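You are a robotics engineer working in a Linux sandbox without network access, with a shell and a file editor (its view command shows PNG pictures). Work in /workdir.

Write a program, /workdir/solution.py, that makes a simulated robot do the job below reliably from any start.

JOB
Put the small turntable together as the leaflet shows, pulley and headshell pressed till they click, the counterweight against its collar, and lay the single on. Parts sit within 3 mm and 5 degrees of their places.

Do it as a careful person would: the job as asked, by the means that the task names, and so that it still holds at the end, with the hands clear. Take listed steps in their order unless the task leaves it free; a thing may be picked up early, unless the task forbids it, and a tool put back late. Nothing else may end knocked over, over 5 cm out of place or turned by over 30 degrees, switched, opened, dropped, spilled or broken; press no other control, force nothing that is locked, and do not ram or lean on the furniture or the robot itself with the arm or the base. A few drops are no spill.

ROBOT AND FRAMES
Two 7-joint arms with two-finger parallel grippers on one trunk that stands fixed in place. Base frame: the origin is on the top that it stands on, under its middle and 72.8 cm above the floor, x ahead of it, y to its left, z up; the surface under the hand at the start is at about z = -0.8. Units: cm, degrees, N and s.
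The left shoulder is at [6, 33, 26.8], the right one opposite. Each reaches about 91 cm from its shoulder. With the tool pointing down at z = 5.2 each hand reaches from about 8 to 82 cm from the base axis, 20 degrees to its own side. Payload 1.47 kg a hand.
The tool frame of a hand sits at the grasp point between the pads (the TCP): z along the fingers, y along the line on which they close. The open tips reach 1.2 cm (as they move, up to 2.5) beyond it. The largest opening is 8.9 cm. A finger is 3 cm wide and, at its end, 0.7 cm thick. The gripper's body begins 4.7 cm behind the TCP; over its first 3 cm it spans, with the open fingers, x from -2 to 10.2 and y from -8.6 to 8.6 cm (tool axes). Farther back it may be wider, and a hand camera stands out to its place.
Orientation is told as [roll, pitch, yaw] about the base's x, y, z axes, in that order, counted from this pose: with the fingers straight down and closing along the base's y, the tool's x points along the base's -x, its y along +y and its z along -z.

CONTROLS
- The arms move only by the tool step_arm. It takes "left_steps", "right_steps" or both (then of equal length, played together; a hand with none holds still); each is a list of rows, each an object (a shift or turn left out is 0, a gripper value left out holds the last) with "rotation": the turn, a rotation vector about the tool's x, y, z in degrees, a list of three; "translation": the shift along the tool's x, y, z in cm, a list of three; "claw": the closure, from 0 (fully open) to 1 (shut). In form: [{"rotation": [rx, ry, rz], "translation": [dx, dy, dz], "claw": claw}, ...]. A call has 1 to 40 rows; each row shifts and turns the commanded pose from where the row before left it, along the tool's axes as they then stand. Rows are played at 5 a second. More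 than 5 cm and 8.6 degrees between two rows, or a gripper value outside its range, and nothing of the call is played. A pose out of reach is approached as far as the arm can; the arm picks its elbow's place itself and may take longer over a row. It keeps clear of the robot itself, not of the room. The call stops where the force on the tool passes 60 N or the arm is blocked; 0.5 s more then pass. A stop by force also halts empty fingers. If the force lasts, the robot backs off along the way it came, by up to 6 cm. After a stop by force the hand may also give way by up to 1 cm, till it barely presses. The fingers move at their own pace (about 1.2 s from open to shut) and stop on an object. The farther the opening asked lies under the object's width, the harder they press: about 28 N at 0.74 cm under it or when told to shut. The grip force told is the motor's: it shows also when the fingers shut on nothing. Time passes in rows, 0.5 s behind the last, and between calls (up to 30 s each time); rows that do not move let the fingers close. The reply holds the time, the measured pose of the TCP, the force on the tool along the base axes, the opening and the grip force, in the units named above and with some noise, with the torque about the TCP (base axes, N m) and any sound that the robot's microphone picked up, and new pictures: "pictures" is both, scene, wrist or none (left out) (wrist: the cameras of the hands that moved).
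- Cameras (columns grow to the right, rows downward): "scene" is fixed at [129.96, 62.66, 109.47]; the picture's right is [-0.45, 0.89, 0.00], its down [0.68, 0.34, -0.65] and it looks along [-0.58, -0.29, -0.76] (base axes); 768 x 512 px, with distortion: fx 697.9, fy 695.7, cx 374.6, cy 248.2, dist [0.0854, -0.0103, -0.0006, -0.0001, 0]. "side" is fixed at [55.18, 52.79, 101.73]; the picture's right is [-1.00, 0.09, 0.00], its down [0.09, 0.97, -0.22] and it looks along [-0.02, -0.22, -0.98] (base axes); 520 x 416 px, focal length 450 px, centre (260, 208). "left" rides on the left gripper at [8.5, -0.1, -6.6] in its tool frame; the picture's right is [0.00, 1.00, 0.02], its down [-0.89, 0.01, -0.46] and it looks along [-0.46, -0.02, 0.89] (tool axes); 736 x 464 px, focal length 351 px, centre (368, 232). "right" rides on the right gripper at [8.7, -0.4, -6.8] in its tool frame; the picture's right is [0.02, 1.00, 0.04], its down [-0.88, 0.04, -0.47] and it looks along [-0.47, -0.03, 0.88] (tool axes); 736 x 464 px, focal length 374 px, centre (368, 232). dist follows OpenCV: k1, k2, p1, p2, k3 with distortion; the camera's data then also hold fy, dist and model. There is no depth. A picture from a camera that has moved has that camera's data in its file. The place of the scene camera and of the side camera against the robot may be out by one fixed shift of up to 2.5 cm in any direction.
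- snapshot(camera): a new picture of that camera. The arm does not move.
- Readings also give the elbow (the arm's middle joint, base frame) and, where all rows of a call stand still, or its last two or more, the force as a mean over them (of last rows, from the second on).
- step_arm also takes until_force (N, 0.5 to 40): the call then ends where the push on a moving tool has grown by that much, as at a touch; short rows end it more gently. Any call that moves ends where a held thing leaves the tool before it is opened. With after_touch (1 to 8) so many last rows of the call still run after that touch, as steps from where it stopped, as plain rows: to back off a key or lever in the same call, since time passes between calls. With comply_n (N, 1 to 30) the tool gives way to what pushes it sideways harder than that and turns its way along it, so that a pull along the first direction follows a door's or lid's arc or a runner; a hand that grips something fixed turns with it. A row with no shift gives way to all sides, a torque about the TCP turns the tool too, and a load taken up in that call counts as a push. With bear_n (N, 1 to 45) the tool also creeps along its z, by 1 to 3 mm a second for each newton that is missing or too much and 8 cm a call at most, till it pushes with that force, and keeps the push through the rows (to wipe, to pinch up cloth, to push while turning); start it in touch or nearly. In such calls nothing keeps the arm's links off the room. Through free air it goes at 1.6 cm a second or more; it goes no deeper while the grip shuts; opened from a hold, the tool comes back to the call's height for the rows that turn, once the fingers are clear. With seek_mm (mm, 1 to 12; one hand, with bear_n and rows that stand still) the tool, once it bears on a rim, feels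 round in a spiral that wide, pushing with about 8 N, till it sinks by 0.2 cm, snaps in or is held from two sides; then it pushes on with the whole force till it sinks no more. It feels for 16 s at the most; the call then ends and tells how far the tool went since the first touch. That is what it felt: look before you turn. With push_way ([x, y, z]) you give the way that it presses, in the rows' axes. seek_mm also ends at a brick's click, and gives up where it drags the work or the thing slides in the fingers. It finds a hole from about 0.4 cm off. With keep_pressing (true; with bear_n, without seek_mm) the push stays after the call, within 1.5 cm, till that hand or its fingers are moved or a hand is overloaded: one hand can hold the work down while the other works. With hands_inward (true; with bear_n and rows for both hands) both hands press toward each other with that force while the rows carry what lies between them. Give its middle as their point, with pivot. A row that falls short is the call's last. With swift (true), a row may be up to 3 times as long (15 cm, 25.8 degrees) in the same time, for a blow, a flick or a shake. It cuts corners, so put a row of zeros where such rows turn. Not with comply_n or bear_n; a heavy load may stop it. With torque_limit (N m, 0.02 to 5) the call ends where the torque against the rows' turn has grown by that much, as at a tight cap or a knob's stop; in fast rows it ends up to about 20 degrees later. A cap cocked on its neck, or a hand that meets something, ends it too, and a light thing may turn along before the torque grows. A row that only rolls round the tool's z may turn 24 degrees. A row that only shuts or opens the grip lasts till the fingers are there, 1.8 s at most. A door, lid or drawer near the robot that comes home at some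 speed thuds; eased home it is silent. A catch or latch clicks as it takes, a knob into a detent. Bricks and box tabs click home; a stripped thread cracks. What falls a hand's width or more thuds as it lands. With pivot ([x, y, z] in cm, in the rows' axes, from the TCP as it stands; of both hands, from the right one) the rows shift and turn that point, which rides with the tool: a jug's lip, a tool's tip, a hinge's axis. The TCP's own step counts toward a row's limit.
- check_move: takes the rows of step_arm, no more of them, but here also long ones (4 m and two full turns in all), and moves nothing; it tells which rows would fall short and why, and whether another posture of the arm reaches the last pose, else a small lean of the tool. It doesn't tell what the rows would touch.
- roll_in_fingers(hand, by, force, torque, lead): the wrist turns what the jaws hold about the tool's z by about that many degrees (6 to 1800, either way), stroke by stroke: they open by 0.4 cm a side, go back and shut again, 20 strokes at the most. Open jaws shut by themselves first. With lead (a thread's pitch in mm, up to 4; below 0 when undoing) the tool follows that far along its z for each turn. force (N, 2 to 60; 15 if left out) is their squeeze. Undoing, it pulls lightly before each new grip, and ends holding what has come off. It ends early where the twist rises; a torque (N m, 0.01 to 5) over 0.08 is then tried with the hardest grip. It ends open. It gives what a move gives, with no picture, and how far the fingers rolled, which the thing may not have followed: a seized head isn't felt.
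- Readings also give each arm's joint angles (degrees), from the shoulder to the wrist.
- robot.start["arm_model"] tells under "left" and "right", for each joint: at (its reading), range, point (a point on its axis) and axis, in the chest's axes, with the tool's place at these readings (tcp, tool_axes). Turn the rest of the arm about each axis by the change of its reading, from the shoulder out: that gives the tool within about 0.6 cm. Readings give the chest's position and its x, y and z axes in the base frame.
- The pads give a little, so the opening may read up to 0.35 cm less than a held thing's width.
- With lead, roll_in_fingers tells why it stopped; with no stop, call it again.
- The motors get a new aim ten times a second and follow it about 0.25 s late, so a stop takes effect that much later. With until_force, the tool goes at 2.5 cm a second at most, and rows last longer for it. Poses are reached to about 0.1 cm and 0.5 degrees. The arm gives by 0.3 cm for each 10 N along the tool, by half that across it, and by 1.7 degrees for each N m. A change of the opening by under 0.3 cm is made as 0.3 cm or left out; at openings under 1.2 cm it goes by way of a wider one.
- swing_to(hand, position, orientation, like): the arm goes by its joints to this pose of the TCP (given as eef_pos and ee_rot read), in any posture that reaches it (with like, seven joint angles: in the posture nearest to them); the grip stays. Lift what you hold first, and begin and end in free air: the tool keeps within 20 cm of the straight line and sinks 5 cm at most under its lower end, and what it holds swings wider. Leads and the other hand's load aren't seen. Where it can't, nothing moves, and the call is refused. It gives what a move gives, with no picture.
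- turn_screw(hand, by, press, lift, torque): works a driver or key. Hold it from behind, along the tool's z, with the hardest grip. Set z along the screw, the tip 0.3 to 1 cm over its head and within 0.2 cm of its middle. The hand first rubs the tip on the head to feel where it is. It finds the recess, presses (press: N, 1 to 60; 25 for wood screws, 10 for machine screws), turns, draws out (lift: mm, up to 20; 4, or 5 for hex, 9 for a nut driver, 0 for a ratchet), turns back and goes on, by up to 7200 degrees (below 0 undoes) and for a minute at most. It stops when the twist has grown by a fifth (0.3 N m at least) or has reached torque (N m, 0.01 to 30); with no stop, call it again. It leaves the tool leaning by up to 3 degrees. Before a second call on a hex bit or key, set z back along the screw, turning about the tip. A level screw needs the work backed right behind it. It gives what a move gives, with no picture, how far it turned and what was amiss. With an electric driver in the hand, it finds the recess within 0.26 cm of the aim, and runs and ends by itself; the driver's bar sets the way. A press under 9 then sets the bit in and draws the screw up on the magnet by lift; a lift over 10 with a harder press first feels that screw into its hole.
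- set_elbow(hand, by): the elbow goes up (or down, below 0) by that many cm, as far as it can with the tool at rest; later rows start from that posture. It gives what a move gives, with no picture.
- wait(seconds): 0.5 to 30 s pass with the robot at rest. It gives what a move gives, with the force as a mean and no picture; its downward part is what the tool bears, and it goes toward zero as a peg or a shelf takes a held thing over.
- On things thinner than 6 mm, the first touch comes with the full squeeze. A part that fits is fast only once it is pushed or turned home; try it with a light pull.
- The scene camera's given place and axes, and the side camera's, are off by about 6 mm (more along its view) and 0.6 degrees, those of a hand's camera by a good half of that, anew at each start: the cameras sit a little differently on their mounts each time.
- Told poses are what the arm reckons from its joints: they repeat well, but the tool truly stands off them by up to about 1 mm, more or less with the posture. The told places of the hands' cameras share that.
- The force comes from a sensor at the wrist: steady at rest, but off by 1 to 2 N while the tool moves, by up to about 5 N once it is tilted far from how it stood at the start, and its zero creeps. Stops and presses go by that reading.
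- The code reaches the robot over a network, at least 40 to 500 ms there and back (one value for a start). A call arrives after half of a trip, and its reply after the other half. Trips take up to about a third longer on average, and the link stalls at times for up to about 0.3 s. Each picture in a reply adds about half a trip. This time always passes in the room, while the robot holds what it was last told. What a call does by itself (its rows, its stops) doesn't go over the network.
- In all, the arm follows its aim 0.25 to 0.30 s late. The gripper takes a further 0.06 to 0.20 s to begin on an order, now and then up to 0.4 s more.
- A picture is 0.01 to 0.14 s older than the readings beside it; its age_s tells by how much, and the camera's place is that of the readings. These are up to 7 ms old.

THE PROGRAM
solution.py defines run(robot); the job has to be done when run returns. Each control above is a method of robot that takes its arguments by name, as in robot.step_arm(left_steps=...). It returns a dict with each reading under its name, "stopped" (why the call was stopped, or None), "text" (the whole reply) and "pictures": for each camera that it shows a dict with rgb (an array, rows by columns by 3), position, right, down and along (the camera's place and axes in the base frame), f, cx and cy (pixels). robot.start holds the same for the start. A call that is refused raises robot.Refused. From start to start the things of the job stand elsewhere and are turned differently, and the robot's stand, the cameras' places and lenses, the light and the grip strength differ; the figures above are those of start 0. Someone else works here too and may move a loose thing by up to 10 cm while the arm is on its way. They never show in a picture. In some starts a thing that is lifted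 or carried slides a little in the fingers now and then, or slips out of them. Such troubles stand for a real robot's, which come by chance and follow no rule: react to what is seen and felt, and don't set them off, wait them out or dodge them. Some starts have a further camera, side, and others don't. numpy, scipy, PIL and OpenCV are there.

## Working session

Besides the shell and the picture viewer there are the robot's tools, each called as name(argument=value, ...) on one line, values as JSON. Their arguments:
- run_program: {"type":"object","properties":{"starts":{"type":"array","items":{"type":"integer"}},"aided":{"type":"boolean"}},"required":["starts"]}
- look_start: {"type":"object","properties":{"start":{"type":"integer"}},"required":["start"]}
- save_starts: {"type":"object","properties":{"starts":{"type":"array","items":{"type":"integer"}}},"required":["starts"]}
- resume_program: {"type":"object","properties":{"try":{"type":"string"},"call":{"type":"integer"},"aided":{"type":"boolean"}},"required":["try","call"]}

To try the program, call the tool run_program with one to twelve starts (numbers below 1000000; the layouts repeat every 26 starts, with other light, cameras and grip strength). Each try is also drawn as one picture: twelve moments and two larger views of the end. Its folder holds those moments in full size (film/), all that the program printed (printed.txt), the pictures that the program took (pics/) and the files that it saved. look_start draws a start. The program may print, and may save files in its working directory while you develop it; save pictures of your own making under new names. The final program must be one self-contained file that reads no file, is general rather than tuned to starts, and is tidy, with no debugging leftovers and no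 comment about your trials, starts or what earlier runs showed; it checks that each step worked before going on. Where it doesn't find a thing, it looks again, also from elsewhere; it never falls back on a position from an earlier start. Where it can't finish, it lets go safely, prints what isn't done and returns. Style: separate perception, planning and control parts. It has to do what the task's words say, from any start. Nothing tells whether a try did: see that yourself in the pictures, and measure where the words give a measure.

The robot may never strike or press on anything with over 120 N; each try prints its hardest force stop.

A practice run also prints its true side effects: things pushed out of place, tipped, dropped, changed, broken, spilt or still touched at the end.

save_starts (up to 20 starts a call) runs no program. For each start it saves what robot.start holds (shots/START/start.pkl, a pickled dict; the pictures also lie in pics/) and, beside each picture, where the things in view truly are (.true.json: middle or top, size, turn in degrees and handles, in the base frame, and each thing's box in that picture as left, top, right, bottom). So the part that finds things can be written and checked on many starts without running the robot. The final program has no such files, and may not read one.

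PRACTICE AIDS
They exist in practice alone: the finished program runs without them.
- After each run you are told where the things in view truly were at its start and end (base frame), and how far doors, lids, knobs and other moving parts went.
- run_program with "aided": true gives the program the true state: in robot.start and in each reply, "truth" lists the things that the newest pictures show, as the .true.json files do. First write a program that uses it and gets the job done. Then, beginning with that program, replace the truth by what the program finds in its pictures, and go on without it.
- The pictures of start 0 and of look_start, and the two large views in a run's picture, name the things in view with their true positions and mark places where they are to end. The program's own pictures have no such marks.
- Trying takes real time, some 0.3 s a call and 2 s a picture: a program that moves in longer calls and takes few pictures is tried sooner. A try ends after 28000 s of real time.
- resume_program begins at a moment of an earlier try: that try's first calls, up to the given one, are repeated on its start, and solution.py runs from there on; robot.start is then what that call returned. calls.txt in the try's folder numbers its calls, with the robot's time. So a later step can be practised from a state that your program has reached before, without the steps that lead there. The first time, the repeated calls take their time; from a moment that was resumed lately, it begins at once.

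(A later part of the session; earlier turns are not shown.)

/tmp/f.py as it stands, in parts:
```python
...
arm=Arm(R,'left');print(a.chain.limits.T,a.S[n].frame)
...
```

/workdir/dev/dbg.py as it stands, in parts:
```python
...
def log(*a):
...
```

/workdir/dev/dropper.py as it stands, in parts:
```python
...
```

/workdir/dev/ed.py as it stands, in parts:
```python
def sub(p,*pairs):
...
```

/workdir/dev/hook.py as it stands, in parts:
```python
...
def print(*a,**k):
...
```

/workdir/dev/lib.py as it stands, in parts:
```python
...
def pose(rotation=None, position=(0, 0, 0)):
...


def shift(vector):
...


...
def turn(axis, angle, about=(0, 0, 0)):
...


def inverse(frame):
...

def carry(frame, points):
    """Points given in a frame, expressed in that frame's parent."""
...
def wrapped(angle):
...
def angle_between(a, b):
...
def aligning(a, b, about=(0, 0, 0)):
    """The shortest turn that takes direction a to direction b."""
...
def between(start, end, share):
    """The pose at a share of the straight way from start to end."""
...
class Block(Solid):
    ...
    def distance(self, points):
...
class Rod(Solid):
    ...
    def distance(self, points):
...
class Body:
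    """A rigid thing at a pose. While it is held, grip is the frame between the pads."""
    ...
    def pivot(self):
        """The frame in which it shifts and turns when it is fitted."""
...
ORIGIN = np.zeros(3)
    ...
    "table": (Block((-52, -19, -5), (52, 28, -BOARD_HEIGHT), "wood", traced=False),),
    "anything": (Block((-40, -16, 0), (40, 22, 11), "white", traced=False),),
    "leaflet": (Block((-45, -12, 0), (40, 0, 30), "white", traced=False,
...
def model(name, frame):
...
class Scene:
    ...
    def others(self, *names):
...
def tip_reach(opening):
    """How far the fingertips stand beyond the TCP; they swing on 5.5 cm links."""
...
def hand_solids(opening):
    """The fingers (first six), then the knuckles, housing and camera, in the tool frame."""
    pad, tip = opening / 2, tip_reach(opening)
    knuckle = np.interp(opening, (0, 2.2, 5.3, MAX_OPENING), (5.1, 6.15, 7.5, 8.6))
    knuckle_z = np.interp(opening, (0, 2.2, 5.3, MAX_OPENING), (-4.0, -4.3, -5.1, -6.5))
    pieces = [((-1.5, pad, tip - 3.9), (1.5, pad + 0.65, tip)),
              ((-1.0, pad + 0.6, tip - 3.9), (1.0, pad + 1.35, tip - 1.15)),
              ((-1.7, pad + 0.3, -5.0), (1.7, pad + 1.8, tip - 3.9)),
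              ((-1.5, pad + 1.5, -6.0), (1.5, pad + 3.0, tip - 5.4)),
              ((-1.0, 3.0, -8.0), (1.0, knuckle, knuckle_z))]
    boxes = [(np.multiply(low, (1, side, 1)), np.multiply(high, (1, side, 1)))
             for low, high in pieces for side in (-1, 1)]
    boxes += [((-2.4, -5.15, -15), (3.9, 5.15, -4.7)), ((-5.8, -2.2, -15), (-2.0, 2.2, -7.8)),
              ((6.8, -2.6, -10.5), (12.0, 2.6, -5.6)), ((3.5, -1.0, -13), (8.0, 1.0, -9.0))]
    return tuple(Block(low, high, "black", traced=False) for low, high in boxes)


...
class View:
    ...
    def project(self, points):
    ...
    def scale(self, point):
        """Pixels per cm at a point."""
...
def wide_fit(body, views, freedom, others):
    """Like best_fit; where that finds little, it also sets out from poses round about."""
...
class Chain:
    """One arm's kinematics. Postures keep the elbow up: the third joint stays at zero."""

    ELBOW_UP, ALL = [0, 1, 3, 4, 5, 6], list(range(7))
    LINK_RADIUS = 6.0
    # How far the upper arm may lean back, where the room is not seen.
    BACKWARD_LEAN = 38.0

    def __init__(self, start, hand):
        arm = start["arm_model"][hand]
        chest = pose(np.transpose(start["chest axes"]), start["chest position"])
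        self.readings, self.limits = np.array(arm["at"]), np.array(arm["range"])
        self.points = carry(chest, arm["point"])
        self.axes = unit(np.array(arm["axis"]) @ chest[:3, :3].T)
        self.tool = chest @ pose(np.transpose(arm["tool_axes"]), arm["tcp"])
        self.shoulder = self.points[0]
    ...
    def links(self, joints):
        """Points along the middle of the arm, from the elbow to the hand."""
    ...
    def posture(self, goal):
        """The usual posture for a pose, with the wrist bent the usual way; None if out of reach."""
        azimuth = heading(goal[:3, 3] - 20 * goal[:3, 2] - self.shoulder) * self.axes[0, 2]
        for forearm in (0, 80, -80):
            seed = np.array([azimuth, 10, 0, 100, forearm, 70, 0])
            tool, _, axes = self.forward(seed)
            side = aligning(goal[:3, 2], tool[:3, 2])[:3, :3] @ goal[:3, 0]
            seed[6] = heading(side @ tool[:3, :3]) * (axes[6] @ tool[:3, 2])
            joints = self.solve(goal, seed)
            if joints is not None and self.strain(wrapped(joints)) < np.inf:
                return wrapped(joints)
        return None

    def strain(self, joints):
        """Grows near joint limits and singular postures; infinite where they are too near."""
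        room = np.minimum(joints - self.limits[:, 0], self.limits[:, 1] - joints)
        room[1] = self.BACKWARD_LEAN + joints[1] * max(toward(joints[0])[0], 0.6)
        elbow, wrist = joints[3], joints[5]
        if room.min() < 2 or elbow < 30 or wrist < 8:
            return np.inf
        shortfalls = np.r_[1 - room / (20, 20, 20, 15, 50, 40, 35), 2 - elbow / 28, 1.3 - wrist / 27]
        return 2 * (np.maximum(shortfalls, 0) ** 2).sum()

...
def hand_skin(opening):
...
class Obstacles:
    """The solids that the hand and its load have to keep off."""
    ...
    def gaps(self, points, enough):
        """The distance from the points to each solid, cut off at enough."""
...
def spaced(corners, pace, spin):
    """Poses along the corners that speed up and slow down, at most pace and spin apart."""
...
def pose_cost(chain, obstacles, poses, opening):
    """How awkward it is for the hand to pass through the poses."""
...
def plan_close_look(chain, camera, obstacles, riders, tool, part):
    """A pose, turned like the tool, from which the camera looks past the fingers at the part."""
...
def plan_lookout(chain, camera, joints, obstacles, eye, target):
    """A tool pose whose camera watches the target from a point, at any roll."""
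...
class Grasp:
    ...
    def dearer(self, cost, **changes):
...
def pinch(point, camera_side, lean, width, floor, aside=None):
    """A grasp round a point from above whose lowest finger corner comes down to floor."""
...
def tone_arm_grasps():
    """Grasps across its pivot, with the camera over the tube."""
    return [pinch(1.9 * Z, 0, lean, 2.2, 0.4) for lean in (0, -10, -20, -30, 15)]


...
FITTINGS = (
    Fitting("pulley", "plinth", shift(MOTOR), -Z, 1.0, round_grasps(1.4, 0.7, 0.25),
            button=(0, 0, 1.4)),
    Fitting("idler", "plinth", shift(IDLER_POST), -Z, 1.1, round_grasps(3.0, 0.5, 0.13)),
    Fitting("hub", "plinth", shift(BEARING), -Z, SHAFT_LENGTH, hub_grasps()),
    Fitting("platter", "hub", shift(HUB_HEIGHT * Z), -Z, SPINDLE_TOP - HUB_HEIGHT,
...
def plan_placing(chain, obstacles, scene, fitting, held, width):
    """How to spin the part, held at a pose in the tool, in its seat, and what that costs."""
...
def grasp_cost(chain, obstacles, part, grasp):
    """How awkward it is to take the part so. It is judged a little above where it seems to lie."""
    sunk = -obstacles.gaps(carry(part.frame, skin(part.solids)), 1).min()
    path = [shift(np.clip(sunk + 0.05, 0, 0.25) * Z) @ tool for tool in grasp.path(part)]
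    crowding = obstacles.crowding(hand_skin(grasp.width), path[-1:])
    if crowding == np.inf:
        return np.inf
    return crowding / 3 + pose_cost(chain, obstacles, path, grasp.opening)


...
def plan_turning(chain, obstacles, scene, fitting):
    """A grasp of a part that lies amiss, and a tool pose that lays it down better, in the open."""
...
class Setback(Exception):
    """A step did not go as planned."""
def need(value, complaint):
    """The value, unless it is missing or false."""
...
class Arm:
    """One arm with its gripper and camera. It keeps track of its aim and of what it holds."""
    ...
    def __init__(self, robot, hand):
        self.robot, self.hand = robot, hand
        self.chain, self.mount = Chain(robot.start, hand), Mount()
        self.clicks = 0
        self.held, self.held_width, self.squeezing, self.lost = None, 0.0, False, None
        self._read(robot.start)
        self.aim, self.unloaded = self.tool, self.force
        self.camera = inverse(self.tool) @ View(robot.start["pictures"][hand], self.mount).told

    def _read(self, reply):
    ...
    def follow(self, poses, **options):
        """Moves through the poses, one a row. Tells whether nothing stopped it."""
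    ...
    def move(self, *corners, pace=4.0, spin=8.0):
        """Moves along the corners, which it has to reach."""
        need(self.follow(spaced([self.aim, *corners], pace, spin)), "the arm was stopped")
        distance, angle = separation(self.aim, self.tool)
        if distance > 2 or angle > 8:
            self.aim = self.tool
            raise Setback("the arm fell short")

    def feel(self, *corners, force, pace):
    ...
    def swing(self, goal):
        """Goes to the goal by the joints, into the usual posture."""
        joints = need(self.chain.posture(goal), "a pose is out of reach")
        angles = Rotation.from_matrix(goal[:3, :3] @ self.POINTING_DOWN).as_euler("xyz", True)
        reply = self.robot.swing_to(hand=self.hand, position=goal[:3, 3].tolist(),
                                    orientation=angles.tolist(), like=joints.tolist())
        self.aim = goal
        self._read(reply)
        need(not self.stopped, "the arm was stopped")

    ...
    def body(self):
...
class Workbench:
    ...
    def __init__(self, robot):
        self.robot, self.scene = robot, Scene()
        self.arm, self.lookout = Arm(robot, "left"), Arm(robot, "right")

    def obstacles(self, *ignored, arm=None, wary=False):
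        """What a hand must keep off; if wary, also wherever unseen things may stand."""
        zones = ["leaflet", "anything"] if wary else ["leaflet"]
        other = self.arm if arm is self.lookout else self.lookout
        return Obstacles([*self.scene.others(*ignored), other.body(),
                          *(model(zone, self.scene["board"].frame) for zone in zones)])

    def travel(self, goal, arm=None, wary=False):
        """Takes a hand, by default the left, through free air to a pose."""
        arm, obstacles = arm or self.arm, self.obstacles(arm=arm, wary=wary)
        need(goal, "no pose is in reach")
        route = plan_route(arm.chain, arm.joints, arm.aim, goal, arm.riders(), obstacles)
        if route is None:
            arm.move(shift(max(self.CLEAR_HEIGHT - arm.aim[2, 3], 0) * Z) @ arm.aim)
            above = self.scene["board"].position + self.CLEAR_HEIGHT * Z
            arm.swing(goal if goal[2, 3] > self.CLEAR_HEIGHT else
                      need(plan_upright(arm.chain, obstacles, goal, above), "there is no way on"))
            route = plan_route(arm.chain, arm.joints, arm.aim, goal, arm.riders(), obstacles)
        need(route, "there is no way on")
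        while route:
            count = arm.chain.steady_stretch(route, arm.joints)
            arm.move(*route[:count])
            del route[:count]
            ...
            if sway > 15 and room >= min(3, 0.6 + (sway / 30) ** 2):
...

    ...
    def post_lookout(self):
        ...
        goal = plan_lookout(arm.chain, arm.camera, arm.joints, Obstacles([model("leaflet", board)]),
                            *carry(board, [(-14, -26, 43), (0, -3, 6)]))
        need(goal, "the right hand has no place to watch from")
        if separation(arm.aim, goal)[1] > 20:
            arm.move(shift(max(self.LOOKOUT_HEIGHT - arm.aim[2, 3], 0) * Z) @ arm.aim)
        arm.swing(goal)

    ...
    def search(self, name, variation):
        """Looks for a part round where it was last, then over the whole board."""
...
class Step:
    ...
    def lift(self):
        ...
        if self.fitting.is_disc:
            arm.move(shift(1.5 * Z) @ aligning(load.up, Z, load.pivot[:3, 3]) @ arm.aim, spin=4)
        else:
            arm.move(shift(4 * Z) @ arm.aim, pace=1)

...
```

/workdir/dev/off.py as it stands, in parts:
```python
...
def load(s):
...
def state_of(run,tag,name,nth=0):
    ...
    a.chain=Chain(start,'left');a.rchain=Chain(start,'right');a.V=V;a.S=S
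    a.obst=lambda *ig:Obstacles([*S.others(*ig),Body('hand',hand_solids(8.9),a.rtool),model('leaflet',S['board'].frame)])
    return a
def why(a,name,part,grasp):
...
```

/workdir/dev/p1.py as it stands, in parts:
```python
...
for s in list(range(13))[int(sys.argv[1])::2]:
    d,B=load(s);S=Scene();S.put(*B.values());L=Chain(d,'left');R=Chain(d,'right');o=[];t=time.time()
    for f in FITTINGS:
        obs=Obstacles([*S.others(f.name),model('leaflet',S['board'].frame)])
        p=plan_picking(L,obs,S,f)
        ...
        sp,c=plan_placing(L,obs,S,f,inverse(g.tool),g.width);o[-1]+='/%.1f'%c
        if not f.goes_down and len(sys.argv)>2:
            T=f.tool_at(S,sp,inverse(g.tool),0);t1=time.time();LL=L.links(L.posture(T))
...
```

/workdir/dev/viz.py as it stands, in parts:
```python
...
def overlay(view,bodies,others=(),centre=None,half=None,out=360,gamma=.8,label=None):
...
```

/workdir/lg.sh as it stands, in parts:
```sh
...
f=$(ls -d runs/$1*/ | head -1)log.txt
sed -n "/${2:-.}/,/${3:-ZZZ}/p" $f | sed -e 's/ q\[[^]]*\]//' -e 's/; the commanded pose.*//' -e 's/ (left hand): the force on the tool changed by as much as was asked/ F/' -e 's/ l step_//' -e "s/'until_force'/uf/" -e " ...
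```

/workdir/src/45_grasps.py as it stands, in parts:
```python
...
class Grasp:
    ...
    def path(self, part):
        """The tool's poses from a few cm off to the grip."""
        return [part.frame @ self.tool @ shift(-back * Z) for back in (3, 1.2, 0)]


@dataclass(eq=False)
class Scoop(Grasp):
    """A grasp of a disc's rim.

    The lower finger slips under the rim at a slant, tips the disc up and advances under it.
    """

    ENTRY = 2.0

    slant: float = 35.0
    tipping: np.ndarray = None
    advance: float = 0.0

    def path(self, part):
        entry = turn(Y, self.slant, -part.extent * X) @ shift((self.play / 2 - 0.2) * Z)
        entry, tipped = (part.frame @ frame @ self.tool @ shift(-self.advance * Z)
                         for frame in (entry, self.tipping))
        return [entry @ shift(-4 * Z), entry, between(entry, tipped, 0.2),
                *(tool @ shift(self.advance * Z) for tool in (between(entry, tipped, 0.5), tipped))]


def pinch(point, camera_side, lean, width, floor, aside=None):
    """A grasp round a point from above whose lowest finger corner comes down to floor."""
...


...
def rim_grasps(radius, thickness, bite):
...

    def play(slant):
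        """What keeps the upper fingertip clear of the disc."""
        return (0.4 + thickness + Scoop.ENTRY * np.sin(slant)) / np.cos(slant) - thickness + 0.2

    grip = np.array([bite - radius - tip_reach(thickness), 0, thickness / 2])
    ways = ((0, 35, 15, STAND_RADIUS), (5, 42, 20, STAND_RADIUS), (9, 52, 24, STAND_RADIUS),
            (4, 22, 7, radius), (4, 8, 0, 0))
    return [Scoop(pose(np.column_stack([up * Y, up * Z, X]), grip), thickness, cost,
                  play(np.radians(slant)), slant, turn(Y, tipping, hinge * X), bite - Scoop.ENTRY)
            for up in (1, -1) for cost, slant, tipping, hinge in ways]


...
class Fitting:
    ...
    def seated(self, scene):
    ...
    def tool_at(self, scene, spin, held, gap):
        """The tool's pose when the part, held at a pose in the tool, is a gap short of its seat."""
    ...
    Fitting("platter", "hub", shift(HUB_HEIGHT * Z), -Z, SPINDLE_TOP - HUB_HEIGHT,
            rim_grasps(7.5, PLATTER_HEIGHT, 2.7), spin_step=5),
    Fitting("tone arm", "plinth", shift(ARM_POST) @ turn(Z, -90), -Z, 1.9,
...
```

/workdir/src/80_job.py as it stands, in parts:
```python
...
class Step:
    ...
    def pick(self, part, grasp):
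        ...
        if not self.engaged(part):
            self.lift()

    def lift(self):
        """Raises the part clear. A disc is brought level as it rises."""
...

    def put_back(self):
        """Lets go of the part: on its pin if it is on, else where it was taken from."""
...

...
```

```bash
cd /workdir && cat > /tmp/e.py <<'E'
exec(open('/workdir/dev/ed.py').read())
sub('40','''    # How far the upper arm may lean back, where the room is not seen.
    BACKWARD_LEAN = 38.0
''','''    # How far the arm may lean back and turn outward or inward; beyond that the room is not seen.
    BACKWARD_LEAN, OUTWARD_TURN, INWARD_TURN = 38.0, 55.0, 110.0
''','''        room[1] = self''','''        inward = joints[0] + joints[2]
        room[0] = min(self.OUTWARD_TURN + inward, self.INWARD_TURN - inward)
        room[1] = self''','''            if joints is not None and self.strain(wrapped(joints)) < np.inf:
                return wrapped(joints)
''','''            if joints is not None:
                joints = wrapped(joints)
                if self.strain(joints) < np.inf and abs(joints[6]) < self.limits[6, 1] - 7:
                    return joints
''')
sub('12','''    "anything":''','''    "pillar": (Rod(ORIGIN, Z, (-1, 34), 6.5, "white", traced=False),),
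    "mast": (Rod(ORIGIN, Z, (-1, 100), 4.0, "black", traced=False),),
    "anything":''')
sub('70','''        self.arm, self.lookout = Arm(robot, "left"), Arm(robot, "right")
''','''        self.arm, self.lookout = Arm(robot, "left"), Arm(robot, "right")
        self.trunk = [model("mast", pose()),
                      model("pillar", shift(self.arm.chain.shoulder * (1, 1, 0)))]
''','''other.body(),
''','''other.body(), *self.trunk,
''','''        if route is None:
            arm.move(shift(max(self.CLEAR_HEIGHT - arm.aim[2, 3], 0) * Z) @ arm.aim)
''','''        if route is None or arm.stuck:
            arm.rise_to(self.CLEAR_HEIGHT)
''','''            arm.move(shift(max(self.LOOKOUT_HEIGHT - arm.aim[2, 3], 0) * Z) @ arm.aim)
''','''            arm.rise_to(self.LOOKOUT_HEIGHT)
''')
sub('60','''        self.clicks = 0
''','''        self.clicks, self.stuck = 0, False
''','''        if distance > 2 or angle > 8:
            self.aim = self.tool
            raise Setback("the arm fell short")
''','''        self.stuck = distance > 2 or angle > 8
        if self.stuck:
            self.aim = self.tool
            raise Setback("the arm fell short")

    def rise_to(self, height):
        """Goes straight up to about a height, unless it is higher."""
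        if self.aim[2, 3] < height:
            self.follow(spaced([self.aim, shift((height - self.aim[2, 3]) * Z) @ self.aim], 3, 8))
            self.aim = self.tool
        need(self.tool[2, 3] > height - 5, "the hand cannot rise")
''','''        self.aim = goal
        self._read(reply)
''','''        self.aim, self.stuck = goal, False
        self._read(reply)
''')
sub('45','''    """Grasps across its pivot, with the camera over the tube."""
    return [pinch(1.9 * Z, 0, lean, 2.2, 0.4) for lean in (0, -10, -20, -30, 15)]
''','''    """Grasps across its pivot, preferably with the camera over the tube."""
    return [pinch(1.9 * Z, side, lean, 2.2, 0.4).dearer(cost)
            for side, cost in ((0, 0), (180, 3)) for lean in (0, -10, -20, -30, 15)]
''')
sub('80','''            arm.move(shift(1.5 * Z) @ aligning(load.up, Z, load.pivot[:3, 3]) @ arm.aim, spin=4)
''','''            rise = shift((2 + angle_between(load.up, Z) / 4) * Z)
            arm.move(rise @ aligning(load.up, Z, load.pivot[:3, 3]) @ arm.aim, pace=1.5, spin=4)
''')
E
python3 /tmp/e.py; ./build.sh dev/dbg.py dev/dropper.py dev/hook.py; sed -i "s/a.obst=lambda \*ig:Obstacles(\[/a.obst=lambda *ig:Obstacles([model('mast',pose()),model('pillar',shift((6,33,0))),/" dev/off.py; sed -i "s/obs=Obstacles(\[/obs=Obstacles([model('mast',pose()),model('pillar',shift((6,33,0))),/" dev/p1.py; python3 /tmp/f.py;  export OMP_NUM_THREADS=1 OPENBLAS_NUM_THREADS=1; python3 dev/p1.py 0 > /tmp/o0 2>&1 & python3 dev/p1.py 1 > /tmp/o1 2>&1; wait; cat /tmp/o0 /tmp/o1 | grep -c NONE; cat /tmp/o0 /tmp/o1 | awk -F'|' '{split($1,a," "); print a[1],$4,$5}' | paste - - -
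```

```text
[[-175. -116. -175.   -3. -175.  -95. -175.]
 [ 175.  118.  175.  181.  175.  178.  175.]] [[-0.17 -0.98 -0.06 17.74]
 [ 0.95 -0.15 -0.26 22.47]
 [ 0.25 -0.1   0.96  1.75]
 [ 0.    0.    0.    1.  ]]
0
0  pla g0 3.6/4.2   ton g1 1.0/0.4 	2  pla g5 3.6/4.4   ton g1 2.2/0.8 	4  pla g0 3.4/4.2   ton g1 1.1/0.7 
6  pla g5 2.3/4.5   ton g1 0.9/0.7 	8  pla g0 2.0/5.6   ton g1 0.7/0.8 	10  pla g0 3.4/4.2   ton g1 1.3/0.8 
12  pla g0 3.7/4.1   ton g2 1.6/0.9 	1  pla g5 3.6/5.8   ton g1 1.3/0.8 	3  pla g0 2.0/4.1   ton g1 0.8/0.6 
5  pla g0 3.4/4.1   ton g0 0.7/0.8 	7  pla g0 3.4/4.2   ton g1 1.2/0.6 	9  pla g0 3.4/4.2   ton g1 1.3/0.7 
11  pla g0 2.0/4.2   ton g1 1.0/0.7 		Traceback (most recent call last):
  File "/tmp/f.py", line 6, in <module>
    p=plan_picking(a.chain,a.obst(n),a.S,F[n]);path=p[1].path(p[0]);print(F[n].grasps.index(p[1]),[a.chain.posture(x) for x in path])
                                                    ~^^^
TypeError: 'NoneType' object is not subscriptable
```

```bash
cd /workdir && cat > /tmp/f.py <<'E'
exec(open('/workdir/dev/off.py').read())
a=state_of('024_start28','take','tone arm',1);F={f.name:f for f in FITTINGS};n='tone arm';f=F[n];o=a.obst(n)
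for g in f.grasps: print(why(a,n,a.S[n],g),grasp_cost(a.chain,o,a.S[n],g),plan_placing(a.chain,o,a.S,f,inverse(g.tool),g.width)[1])
p=plan_turning(a.chain,o,a.S,f);print(p and p[0].tool[:3,3])
E
python3 /tmp/f.py
```

```text
board 0.75 q[ 59 -42   0 178 -13  56 167] inf inf 0.9158010360071844
board 1.03 qNone  inf 0.7916938603124944
board 1.21 qNone  inf 1.226850275857071
board 0.89 qNone  inf 2.5016172010560003
board 0.20 qNone  inf 0.8155627394482362
board 0.75 q[ 59 -42   0 178 -13  56 -13] inf inf inf
board 0.42 qNone  inf 0.34098291792767516
board -0.03 qNone  inf 0.8715238407710312
board -0.12 qNone  inf 1.2037118967690636
board 1.16 q[ 64 -20   0 165 -15  63  -6] 0.1 0.0652903611134901 inf
[ 3.44 -1.01  3.79]
```

run_program(starts=[28], aided=true)

```text
start 28: the program ran to its end; ended at 1135 s after 673 calls; force stops 0; side effects: none; picture: runs/025_start28/film.png
truly, at the start (base frame, cm): turntable plinth middle [53.5, 18.2, 5.3], turned -163.0 degrees; idler wheel middle [55.8, 37.2, 0.9], turned 162.0 degrees; platter hub middle [79.5, 38.2, 3.0], turned 153.0 degrees; teal platter middle [29.2, 18.1, 3.1], turned 101.0 degrees; tone arm middle [17.0, 22.3, 4.5], turned -177.0 degrees; counterweight middle [41.7, 33.7, 1.6], turned -177.0 degrees; centre adaptor middle [71.5, 39.6, 0.8], turned 79.0 degrees; vinyl single middle [79.1, 20.5, 3.0], turned 15.0 degrees; motor pulley middle [47.7, 36.2, 1.1], turned -124.0 degrees; headshell middle [31.2, 31.7, 1.5], turned -88.0 degrees; leaflet middle [53.8, -4.3, 12.8], turned -178.0 degrees; red work board middle [53.2, 23.1, 2.8], turned -177.0 degrees
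truly, at the end (base frame, cm): turntable plinth middle [53.5, 18.1, 5.3], turned -163.0 degrees; idler wheel middle [59.4, 22.4, 6.8], turned -162.0 degrees; platter hub middle [56.9, 19.1, 7.2], turned -174.0 degrees; teal platter middle [56.9, 19.1, 8.2], turned 134.0 degrees; tone arm middle [45.1, 13.2, 8.7], turned -163.0 degrees; counterweight middle [47.0, 7.1, 9.6], turned 17.0 degrees; centre adaptor middle [56.9, 19.1, 9.4], turned 152.0 degrees; vinyl single middle [56.8, 19.1, 8.8], turned 64.0 degrees; motor pulley middle [60.8, 24.2, 6.7], turned -86.0 degrees; headshell middle [41.7, 21.9, 9.5], turned -163.0 degrees; leaflet middle [53.8, -4.3, 12.8], turned -178.0 degrees; red work board middle [53.2, 23.0, 2.8], turned -177.0 degrees
platter: the fingers met something
platter: dropped on purpose
tone arm: dropped on purpose
tone arm: the arm fell short
tone arm: the arm fell short
counterweight: dropped on purpose
headshell: dropped on purpose
headshell: it is not to be seen
headshell: it is not where it was
adaptor: dropped on purpose
single: dropped on purpose
single: the arm fell short
The turntable is put together.
```

```bash
cd /workdir; L=runs/025_start28/log.txt; f(){ grep -v "snap\|^best_fit\|^wide_fit\|^sits" $L | grep -B$2 "$1" | sed -e 's/; the commanded pose.*//' -e 's/left hand out of reach, approached as far as the arm can//' -e 's/ (left hand): the force on the tool changed by as much as was asked/ F/'| cut -c1-300; }; f "met something" 3; f "fell short" 4; f "not to be seen" 1; grep -A6 "DROPPING headshell" $L | cut -c1-150; grep "~ headshell\|find_small_part: headshell\|turn_over" $L | cut -c1-150; f "not where it was" 3
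```

```text
track_part: platter [29.18 18.06  3.04] tilt 0.0 yaw -127.5 ERR [-0.02 -0.04 -0.06] (tilt 0 yaw 101.0) 
  #118 193.1 l step_ 1  p[35.49,26.24,6.26] r[-55.0,-0.1,-37.3] F[-3.3,3.9,-0.1] w3.35 q[0,20,-12,131,36,80,106] 
  #119 197.3 l step_ 23 {'until_force': 7} p[33.31,23.41,4.56] r[-64.9,0.0,-37.4] F[-3.2,5.6,-1.3] w3.35 q[-1,28,-10,130,41,84,102] stopped in row 18 F
!! platter: the fingers met something
  #270 440.6 l step_ 7  p[48.03,34.55,7.61] r[-7.0,4.6,-26.0] F[-0.8,0.7,-0.7] w2.21 q[1,10,-5,131,6,47,146] 
-- offer tone arm @270
  ~ tone arm [45.0, 35.8, 5.1] -> [45.1, 14.6, 15.8] -163.0 91
  #271 443.5 l step_ 12  p[46.22,11.01,17.46] r[-0.1,18.6,-70.5] F[0.0,-0.3,-1.1] w2.21 q[22,13,13,109,-14,74,150] : row 11 (row 11: the arm would meet the other arm; short by 1.6 cm and 3.0 degrees)
!! tone arm: the arm fell short
--
  #276 451.5 l step_ 7  p[46.81,10.99,16.56] r[0.1,17.7,-75.3] F[-0.5,-0.4,-1.0] w2.21 q[22,13,13,111,-15,71,146] : row 6 (row 6: the arm would meet the other arm; short by 0.6 cm and 1.0 degrees)
-- measure tone arm @277 held [-0.8  -0.    1.58]
measure_load: tone arm [45.98 14.55 14.65] tilt 1.4 yaw 102.5 ERR [-0.02 -0.15 -0.15] (tilt 92 yaw -168.0) | held [-0.88 -0.06  1.62] [ 0.33  0.   -0.95] 
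  #278 453.0 l step_ 2  p[46.81,11.04,16.56] r[0.1,17.7,-75.3] F[-0.5,-0.3,-0.9] w2.21 q[22,13,13,111,-15,71,146] : row 1 (row 1: the arm would meet the other arm; short by 1.1 cm and 1.0 degrees)
!! tone arm: the arm fell short
--
  #643 1080.8 l step_ 1  p[75.85,28.81,7.32] r[68.7,17.9,178.6] F[-3.0,3.6,1.8] w0.21 q[-19,76,11,43,58,85,-48] 
  #644 1082.0 l step_ 3  p[75.85,28.81,7.32] r[68.7,17.9,178.6] F[-3.0,3.8,1.9] w0.21 q[-19,76,11,43,58,85,-48] 
  ~ single [76.1, 19.1, 4.2] -> [75.8, 18.8, 9.3] 17.0 15
  #645 1083.6 l step_ 9  p[75.77,28.87,11.25] r[78.9,9.3,-178.8] F[-3.8,4.1,0.8] w0.16 q[-20,87,15,23,60,96,-31] : row 5 (row 5: the arm is stretched; short by 0.8 cm and 3.0 degrees)
!! single: the arm fell short
find_small_part: headshell None (16s)
!! headshell: it is not to be seen
!! DROPPING headshell [ 0.44 -0.31  3.58]
  ~ headshell [31.0, 31.8, 5.6] -> [31.4, 30.7, 9.2] -88.0 90
  #395 648.0 l step_ 4  p[32.61,32.21,11.01] r[-0.1,-15.1,-178.0] F[-0.8,0.6,-0.7] w3.07 q[12,-17,-11,153,-3,59,6] 
  ~ headshell [31.4, 30.7, 9.2] -> [31.4, 31.5, 9.2] -88.0 90
  #396 649.2 l step_ 1  p[32.61,32.22,11.01] r[-0.1,-15.1,-177.9] F[-0.7,0.3,-0.7] w1.61 q[12,-17,-11,153,-3,59,6] 
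!! headshell: dropped on purpose
==== -- attempt 1 headshell @396
find_small_part: headshell headshell [31.27 31.72  1.46] tilt 0.0 yaw -177.9 ERR [ 0.07  0.02 -0.04] (tilt 90 yaw -88.0) 
-- turn_over tone arm @230
  ~ headshell [31.0, 31.7, 1.5] -> [31.0, 31.8, 5.6] -89.0 90
  ~ headshell [31.0, 31.8, 5.6] -> [31.4, 30.7, 9.2] -88.0 90
  ~ headshell [31.4, 30.7, 9.2] -> [31.4, 31.5, 9.2] -88.0 90
  ~ headshell [31.4, 31.5, 9.2] -> [31.4, 31.5, 1.5] -88.0 90
  ~ headshell [31.4, 31.5, 1.5] -> [31.4, 31.0, 1.5] -88.0 90
  ~ headshell [31.4, 31.0, 1.5] -> [32.2, 30.9, 5.4] -88.0 90
  ~ headshell [32.2, 31.0, 5.4] -> [35.8, 28.1, 17.7] -129.0 84
  ~ headshell [35.8, 28.1, 17.7] -> [34.3, 25.6, 19.4] -129.0 84
  ~ headshell [34.3, 25.6, 19.4] -> [37.3, 22.3, 17.0] -54.0 106
  ~ headshell [37.3, 22.3, 17.0] -> [42.4, 32.3, 17.3] -31.0 88
find_small_part: headshell None (14s)
  ~ headshell [42.4, 32.3, 17.3] -> [28.2, 9.2, 22.0] -91.0 103
  ~ headshell [28.3, 9.2, 22.0] -> [46.0, 17.1, 22.7] -90.0 101
  ~ headshell [46.0, 17.1, 22.7] -> [56.3, 19.3, 22.7] -89.0 120
  ~ headshell [56.2, 19.3, 22.7] -> [70.4, 20.1, 21.5] -89.0 130
  ~ headshell [70.4, 20.2, 21.6] -> [78.6, 30.1, 23.9] 22.0 98
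  ~ headshell [78.6, 30.1, 23.8] -> [68.3, 27.6, 23.2] 0.0 106
  ~ headshell [68.3, 27.6, 23.2] -> [50.3, 28.7, 23.0] 0.0 100
  ~ headshell [50.3, 28.7, 23.0] -> [37.4, 19.1, 20.9] -20.0 107
find_small_part: headshell None (16s)
  ~ headshell [37.5, 19.1, 20.9] -> [41.9, 29.9, 17.4] -51.0 84
  ~ headshell [41.9, 29.9, 17.4] -> [39.2, 24.8, 6.8] -22.0 95
  ~ headshell [39.2, 24.8, 6.8] -> [34.2, 28.6, 1.1] -120.0 90
find_small_part: headshell headshell [34.21 28.53  0.94] tilt 51.3 yaw 151.5 ERR [ 0.01 -0.07 -0.16] (tilt 90 yaw -120.0) (13s)
-- turn_over headshell @439
  ~ headshell [34.2, 28.6, 1.1] -> [34.2, 28.6, 5.0] -119.0 90
  ~ headshell [34.2, 28.6, 5.0] -> [49.6, 33.5, 4.0] -59.0 90
  ~ headshell [49.6, 33.4, 4.1] -> [49.6, 33.4, 1.7] -60.0 90
find_small_part: headshell headshell [49.65 33.36  1.4 ] tilt 0.0 yaw -149.3 ERR [ 0.05 -0.04 -0.1 ] (tilt 90 yaw -59.0) 
  ~ headshell [49.6, 33.4, 1.5] -> [55.8, 33.2, 1.5] -65.0 90
find_small_part: headshell headshell [55.84 33.17  1.41] tilt 0.0 yaw -154.5 ERR [ 0.04 -0.03 -0.09] (tilt 90 yaw -65.0) 
  ~ headshell [55.8, 33.2, 1.5] -> [55.8, 33.2, 5.6] -65.0 90
  ~ headshell [55.8, 33.2, 5.6] -> [38.5, 29.1, 17.7] -164.0 91
  ~ headshell [38.5, 29.1, 17.7] -> [41.3, 23.8, 9.2] -163.0 91
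  ~ headshell [41.3, 23.8, 9.2] -> [41.4, 23.2, 9.4] -163.0 90
  ~ headshell [41.4, 23.2, 9.5] -> [41.6, 22.7, 9.5] -163.0 90
  ~ headshell [41.6, 22.7, 9.5] -> [41.4, 23.2, 9.4] -164.0 90
  ~ headshell [41.4, 23.2, 9.4] -> [41.5, 22.8, 9.3] -164.0 90
  ~ headshell [41.5, 22.8, 9.3] -> [41.3, 23.1, 9.5] -163.0 90
  ~ headshell [41.3, 23.1, 9.5] -> [41.6, 22.2, 9.5] -163.0 90
  ~ headshell [41.7, 21.8, 9.9] -> [41.7, 21.9, 9.5] -163.0 90
  #469 804.7 l step_ 1  p[43.99,29.71,11.67] r[-0.1,0.0,-149.4] F[-0.2,0.1,0.1] w2.81 q[11,-7,-6,144,-1,42,37] 
  ~ headshell [49.6, 33.4, 1.5] -> [55.8, 33.2, 1.5] -65.0 90
  #470 806.3 l step_ 5  p[50.06,34.47,6.04] r[-0.1,-0.1,-149.4] F[0.0,0.2,-0.1] w2.81 q[7,11,-9,134,3,35,27] 
!! headshell: it is not where it was
```

```bash
cd /workdir && L=runs/025_start28/log.txt; grep -A25 "attempt 1 headshell" $L | grep "snap left" | head -2; grep -h "measure_load: platter" runs/019*/log.txt runs/016*/log.txt runs/02[345]*/log.txt | sed 's/.*| held//' | awk 'NR%2==0' | paste - - -; cat > /tmp/f.py <<'E'
exec(open('/workdir/dev/off.py').read())
a=state_of('025_start28','measure','tone arm',0)
q=np.array([22,13,13,111,-15,71,146.]);L=a.chain.links(q);qr=a.rchain.posture(a.rtool)
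print(Body('h',hand_solids(8.9),a.rtool).distance(L),cdist(L,a.rchain.links(qr)).min(),a.rtool[:3,3])
import re
i=int(re.search(r'snap left v(\d+)',open('runs/025_start28/log.txt').read().split('attempt 1 headshell')[1]).group(1))
cv2.imwrite('/tmp/v.png',np.hstack([a.V[i].rgb,a.V[i+2].rgb])[...,::-1])
E
python3 /tmp/f.py
```

```text
  #405 snap left v86
  #407 snap left v87
 [-0.1  -0.07  8.04] [0.   1.   0.01] 	 [-0.13  0.05  8.18] [ 0.01  1.   -0.01] 	 [0.04 0.02 8.09] [-0.01 -1.    0.  ] 
 [ 0.02 -0.05  8.59] [0.01 1.   0.01] 	 [-0.06 -0.07  8.35] [0.   1.   0.01] 	 [ 0.01 -0.    8.13] [0. 1. 0.] 
 [-0.03  0.    8.14] [ 0.  1. -0.] 	 [ 0.04 -0.06  7.26] [-0.02 -1.   -0.01] 	 [-0.07  0.    7.27] [-0.01 -1.    0.  ] 
 [0.19 0.14 8.08] [ 0.    1.   -0.03] 		
[37.76 32.98 28.25 23.6  19.12 14.99 11.58  9.68  9.68  9.73  8.56  7.61  6.99  6.76  6.97  7.59  7.59  7.35  7.1   6.86  6.63  6.4   6.17  5.95] 22.618526709720726 [45.89 -2.67 33.21]
```

View /tmp/v.png

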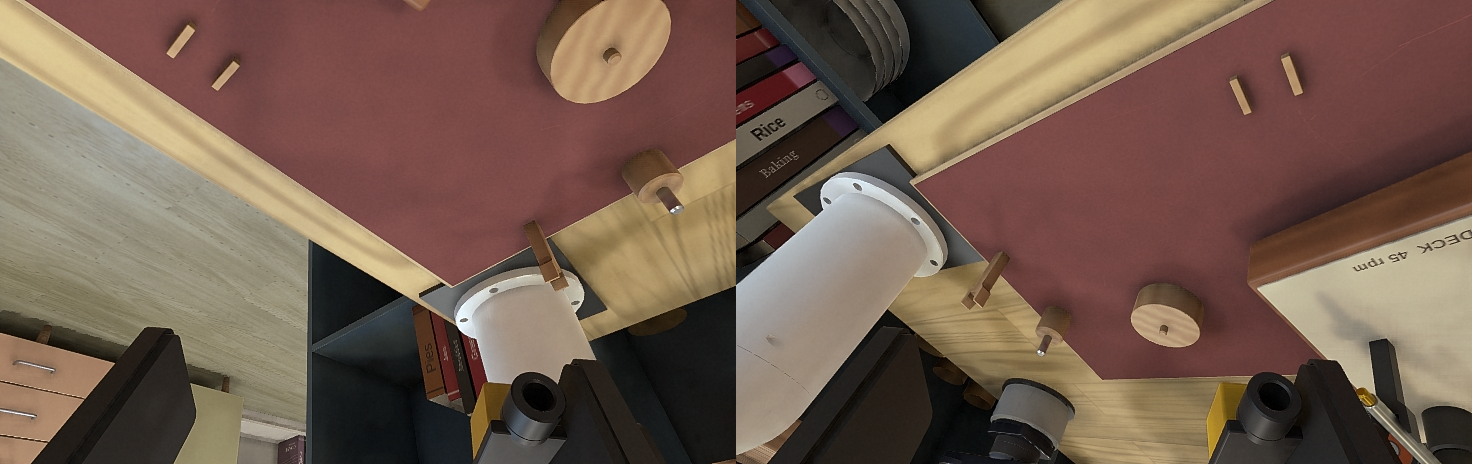

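```bash
cd /workdir && for r in runs/019* runs/023* runs/016*; do sed -n '/let_go headshell/,/attempt 0 adaptor/p' $r/log.txt | grep "~ headshell\|~ tone" | head -2 | cut -c1-70 | paste - -; done; cat > /tmp/f.py <<'E'
exec(open('/workdir/dev/off.py').read())
a=state_of('025_start28','take','headshell',0);F={f.name:f for f in FITTINGS}
d=pickle.load(open('shots/28/start.pkl','rb'))
v=a.V[86];tool=v.fingers[0].frame;g=F['headshell'].grasps[1]
print('nominal lift',carry(inverse(g.tool),[(3,.75,.22),(3,2.1,.8)]))
b=model('headshell',tool@shift((0,3.65,-1.25))@inverse(g.tool))
b2,s=wide_fit(b,[v],(0.5,0.2,0.3,3,6,3),[]);print(s,carry(inverse(tool)@b2.frame,[(3,.75,.22),(3,2.1,.8)]))
import re
i=[int(x) for x in re.findall(r'snap right v(\d+)',open('runs/025_start28/log.txt').read().split('attempt 1 headshell')[1])]
def crop(v,c,half,out=400):
    p=v.project(np.array(c,float));h=half*v.scale(np.array(c));s=out/2/h;o=p-h
    return cv2.warpAffine(np.ascontiguousarray(v.rgb[...,::-1]),np.array([[s,0,-s*o[0]],[0,s,-s*o[1]]]),(out,out),flags=cv2.INTER_CUBIC)
j=[int(x) for x in re.findall(r'snap left v(\d+)',open('runs/025_start28/log.txt').read().split('attempt 0 headshell')[1])]
cv2.imwrite('/tmp/v.png',np.hstack([overlay(v,[b2],(),b2.middle,3,400),crop(a.V[j[1]],a.S['headshell'].middle,4),crop(a.V[i[0]],[31.4,31.5,9.2],5),crop(a.V[i[1]],[37.4,19.1,20.9],4)]))
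E
python3 /tmp/f.py
```

```text
  ~ headshell [43.9, 19.0, 9.6] -> [39.9, 24.3, 1.2] -46.0 90	
nominal lift [[-1.98  0.75  1.11]
 [-1.83  2.1   0.55]]
0.4161166591873388 [[-2.33  4.7   0.25]
 [-2.19  6.05 -0.31]]
```

View /tmp/v.png

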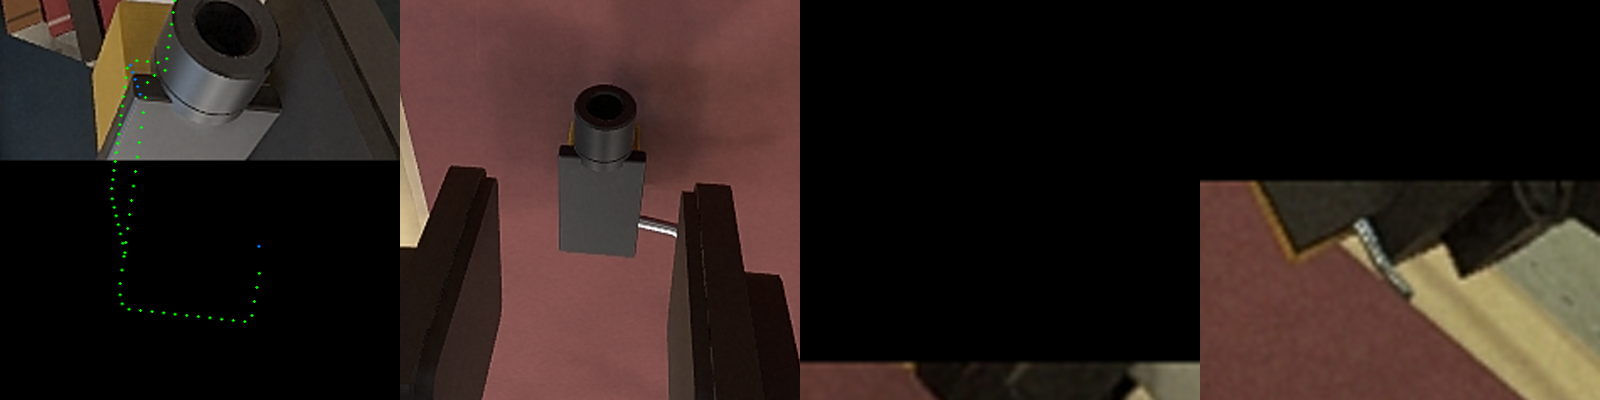

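```bash
cd /workdir && grep -c "would meet" runs/01[6-9]*/log.txt runs/02*/log.txt | grep -v ":0"; cat > /tmp/f.py <<'E'
exec(open('/workdir/dev/off.py').read())
import re
start=pickle.load(open('/workdir/shots/0/start.pkl','rb'));C=Chain(start,'left')
for r in sorted(glob.glob('runs/019*')+glob.glob('runs/02[35]*')+glob.glob('runs/016*')):
    ST=pickle.load(open(r+'/log.pkl','rb'))[1];st=ST[0];B=Body('h',hand_solids(8.9),st[11]);S=dict(st[3]);leaf=model('leaflet',S['board'])
    rest=Obstacles([model(n,f) for n,f in st[3]])
    o=[];o2=[];o3=[];tag=''
    for l in open(r+'/log.txt'):
        if l.startswith('-- '): tag=l[3:22].strip()
        m=re.search(r' l s\w+ .* q(\[[^\]]*\])',l)
        if m and tag:
            L=C.links(np.array(eval(m.group(1)),float));o.append((round(B.distance(L).min(),1),tag,'meet' in l));o2.append((round(leaf.distance(L).min(),1),tag));o3.append((round(rest.gaps(L,12).min(),1),tag))
    print(r[5:],*min(o),'| meet at',sorted({float(x[0]) for x in o if x[2]}),'| leaflet',*min(o2),'| rest',*min(o3))
E
python3 /tmp/f.py
```

```text
runs/018_start0/log.txt:1
runs/024_start28/log.txt:5
runs/025_start28/log.txt:3
016_start0 11.4 offer hub @100 False | meet at [] | leaflet 11.1 take tone arm @143 | rest 8.3 let_go platter @140
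016_start10 8.9 offer tone arm @176 False | meet at [] | leaflet 12.1 measure counterweig | rest 8.3 let_go platter @161
016_start2 10.9 offer hub @138 False | meet at [] | leaflet 11.8 take tone arm @174 | rest 7.0 take platter @149
016_start3 8.2 offer tone arm @219 False | meet at [] | leaflet 14.1 push_home tone arm | rest 8.2 push_home platter @
016_start5 9.0 offer tone arm @150 False | meet at [] | leaflet 12.1 measure counterweig | rest 7.7 take single @287
016_start7 6.8 offer tone arm @166 False | meet at [] | leaflet 11.6 measure counterweig | rest 7.0 take single @293
016_start8 4.1 offer hub @105 False | meet at [] | leaflet 14.9 offer hub @105 | rest 12.0 let_go idler @88
016_start9 5.3 take counterweight False | meet at [] | leaflet 9.6 measure counterweig | rest 7.1 let_go platter @136Traceback (most recent call last):
  File "/tmp/f.py", line 5, in <module>
    ST=pickle.load(open(r+'/log.pkl','rb'))[1];st=ST[0];B=Body('h',hand_solids(8.9),st[11]);S=dict(st[3]);leaf=model('leaflet',S['board'])
                                                  ~~^^^
IndexError: list index out of range
```

```bash
cd /workdir && sed -i "s/glob.glob('runs\/016\*')/[]/; s/\[1\];st=ST\[0\];/[1]\n    if not ST: continue\n    st=ST[0];/" /tmp/f.py && python3 /tmp/f.py; grep "would meet" runs/018_start0/log.txt | cut -c1-300
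```

```text
023_start27 6.3 offer tone arm @172 False | meet at [] | leaflet 10.0 measure counterweig | rest 6.8 take platter @135
025_start28 5.3 offer tone arm @270 True | meet at [5.3, 5.9] | leaflet 9.6 measure counterweig | rest 6.7 take platter @131
  #6 14.1 l step_ 9  p[56.37,32.84,21.49] r[0.1,20.0,39.2] F[-0.1,0.0,0.0] w8.89 q[-134,-75,75,85,74,126,175] left hand out of reach, approached as far as the arm can: row 4 (row 4: the arm would meet the other arm; short by 0.3 cm and 1.0 degrees)
```

```bash
cd /workdir && cat > /tmp/e.py <<'E'
exec(open('/workdir/dev/ed.py').read())
sub('12','''then the knuckles, housing and camera, in''','''then the knuckles, housing, camera and wrist, in''',
'''((3.5, -1.0, -13), (8.0, 1.0, -9.0))]''','''((3.5, -1.0, -13), (8.0, 1.0, -9.0)),
              ((-4.0, -4.0, -30), (4.0, 4.0, -15))]''',
'''    "anything":''','''    "berth": (Block((-4, -8, -8), (4, 8, 3.7), "white", traced=False),
              Block((-5, -10, -25), (14, 10, -3), "white", traced=False)),
    "anything":''')
sub('70','''        other = self.arm if arm is self.lookout else self.lookout
        return Obstacles([*self.scene.others(*ignored), other.body(), *self.trunk,''','''        other = self.arm.body() if arm is self.lookout else model("berth", self.lookout.tool)
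        return Obstacles([*self.scene.others(*ignored), other, *self.trunk,''','(-14, -26, 43)','(-14, -30, 45)')
s=open('/workdir/src/45_grasps.py').read()
i=s.index('class Scoop');j=s.index('def pinch')
s=s[:i]+'''class Scoop(Grasp):
    """A grasp of a disc's rim: the lower finger slips under it at a slant and tips the disc up."""

    slant: float = 35.0
    tipping: np.ndarray = None

    def path(self, part):
        entry = turn(Y, self.slant, -part.extent * X) @ shift((self.play / 2 - 0.2) * Z)
        entry, tipped = (part.frame @ frame @ self.tool for frame in (entry, self.tipping))
        return [entry @ shift(-4 * Z), entry, between(entry, tipped, 0.5), tipped]

    def lifted(self, tool):
        """The disc is brought level as it rises."""
        up, pads = (tool @ inverse(self.tool))[:3, 2], carry(tool, tip_reach(self.width) * Z)
        return shift((2 + angle_between(up, Z) / 4) * Z) @ aligning(up, Z, pads) @ tool


'''+s[j:]
open('/workdir/src/45_grasps.py','w').write(s)
sub('45','''for back in (3, 1.2, 0)]
''','''for back in (3, 1.2, 0)]

    def lifted(self, tool):
        """Where the tool goes from the grip to raise the part clear."""
        return shift(4 * Z) @ tool
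''','Scoop.ENTRY * np','bite * np',', bite - Scoop.ENTRY)',')','((0, 35, 15, STAND','((0, 34, 15, STAND','PLATTER_HEIGHT, 2.7)','PLATTER_HEIGHT, 2.35)')
sub('47','''    return crowding / 3 + pose_cost(chain, obstacles, path, grasp.opening)''','''    return crowding / 3 + pose_cost(chain, obstacles, [*path, grasp.lifted(path[-1])], grasp.opening)''')
s=open('/workdir/src/80_job.py').read()
i=s.index('            self.lift()');j=s.index('    def put_back')
s=s[:i]+'''            arm.move(grasp.lifted(arm.aim), pace=1, spin=4)

'''+s[j:]
open('/workdir/src/80_job.py','w').write(s)
s=open('/workdir/dev/p1.py').read()
s=s.replace("o=[];t=time.time()","o=[];t=time.time()\n    class RR: start=d\n    ra,la=Arm(RR,'right'),Arm(RR,'left');bd=S['board'].frame;LK=plan_lookout(R,ra.camera,ra.joints,Obstacles([model('leaflet',bd)]),*carry(bd,[(-14,-30,45),(0,-3,6)]))").replace("obs=Obstacles([","obs=Obstacles([model('berth',LK),")
s=s.replace("        if not f.goes_down and","        if not f.is_disc:\n            T=f.tool_at(S,sp,inverse(g.tool),0);CL=plan_close_look(L,la.camera,obs,hand_skin(2),T,f.seated(S));o[-1]+=' NONE' if CL is None else ' d%.0f'%np.linalg.norm((CL@la.camera)[:3,3]-f.seated(S).middle)\n        if not f.goes_down and")
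open('/workdir/dev/p1.py','w').write(s)
E
python3 /tmp/e.py; ./build.sh dev/dbg.py dev/dropper.py dev/hook.py; export OMP_NUM_THREADS=1 OPENBLAS_NUM_THREADS=1; python3 dev/p1.py 0 > /tmp/o0 2>&1 & python3 dev/p1.py 1 > /tmp/o1 2>&1; wait; cat /tmp/o0 /tmp/o1 | grep -c NONE; cat /tmp/o0 /tmp/o1 | awk -F'|' '{split($1,a," "); print a[1],$4,$5,$6,$9}'
```

```text
1
0  pla g0 3.4/2.7   ton g1 1.0/0.4 d21   cou g0 3.4/0.2 d16   sin g0 3.4/3.6
2  pla g5 3.4/2.9   ton NONE/0.9 d21   cou g0 3.4/1.3 d16   sin g0 0.0/3.6
4  pla g0 3.2/2.7   ton g1 1.1/0.7 d21   cou g3 3.2/0.4 d16   sin g0 0.0/3.6
6  pla g5 2.3/3.0   ton g1 0.9/0.7 d21   cou g0 3.1/0.4 d16   sin g0 0.0/3.6
8  pla g0 1.9/3.3   ton g1 0.7/0.8 d21   cou g3 0.7/0.5 d16   sin g0 0.2/3.6
10  pla g0 3.2/2.7   ton g1 1.3/0.8 d24   cou g0 3.5/0.5 d19   sin g0 0.5/3.6
12  pla g0 4.0/2.7   ton g2 1.6/0.9 d17   cou g3 3.1/0.3 d16   sin g0 0.0/3.6
1  pla g5 3.4/4.4   ton g1 1.3/0.8 d27   cou g0 3.4/0.5 d19   sin g0 0.2/3.6
3  pla g0 1.9/2.7   ton g1 0.8/0.6 d27   cou g0 3.3/0.4 d16   sin g0 0.0/3.6
5  pla g0 3.2/2.7   ton g0 0.7/0.8 d21   cou g0 3.3/0.4 d16   sin g0 0.0/3.6
7  pla g0 3.2/2.7   ton g1 1.2/0.6 d21   cou g0 3.4/0.4 d16   sin g0 0.0/3.6
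9  pla g0 3.2/2.7   ton g1 1.3/1.6 d21   cou g3 3.1/0.4 d16   sin g0 0.0/3.6
11  pla g0 1.9/2.7   ton g1 1.0/1.0 d27   cou g3 3.2/0.4 d16   sin g0 0.4/3.6
```

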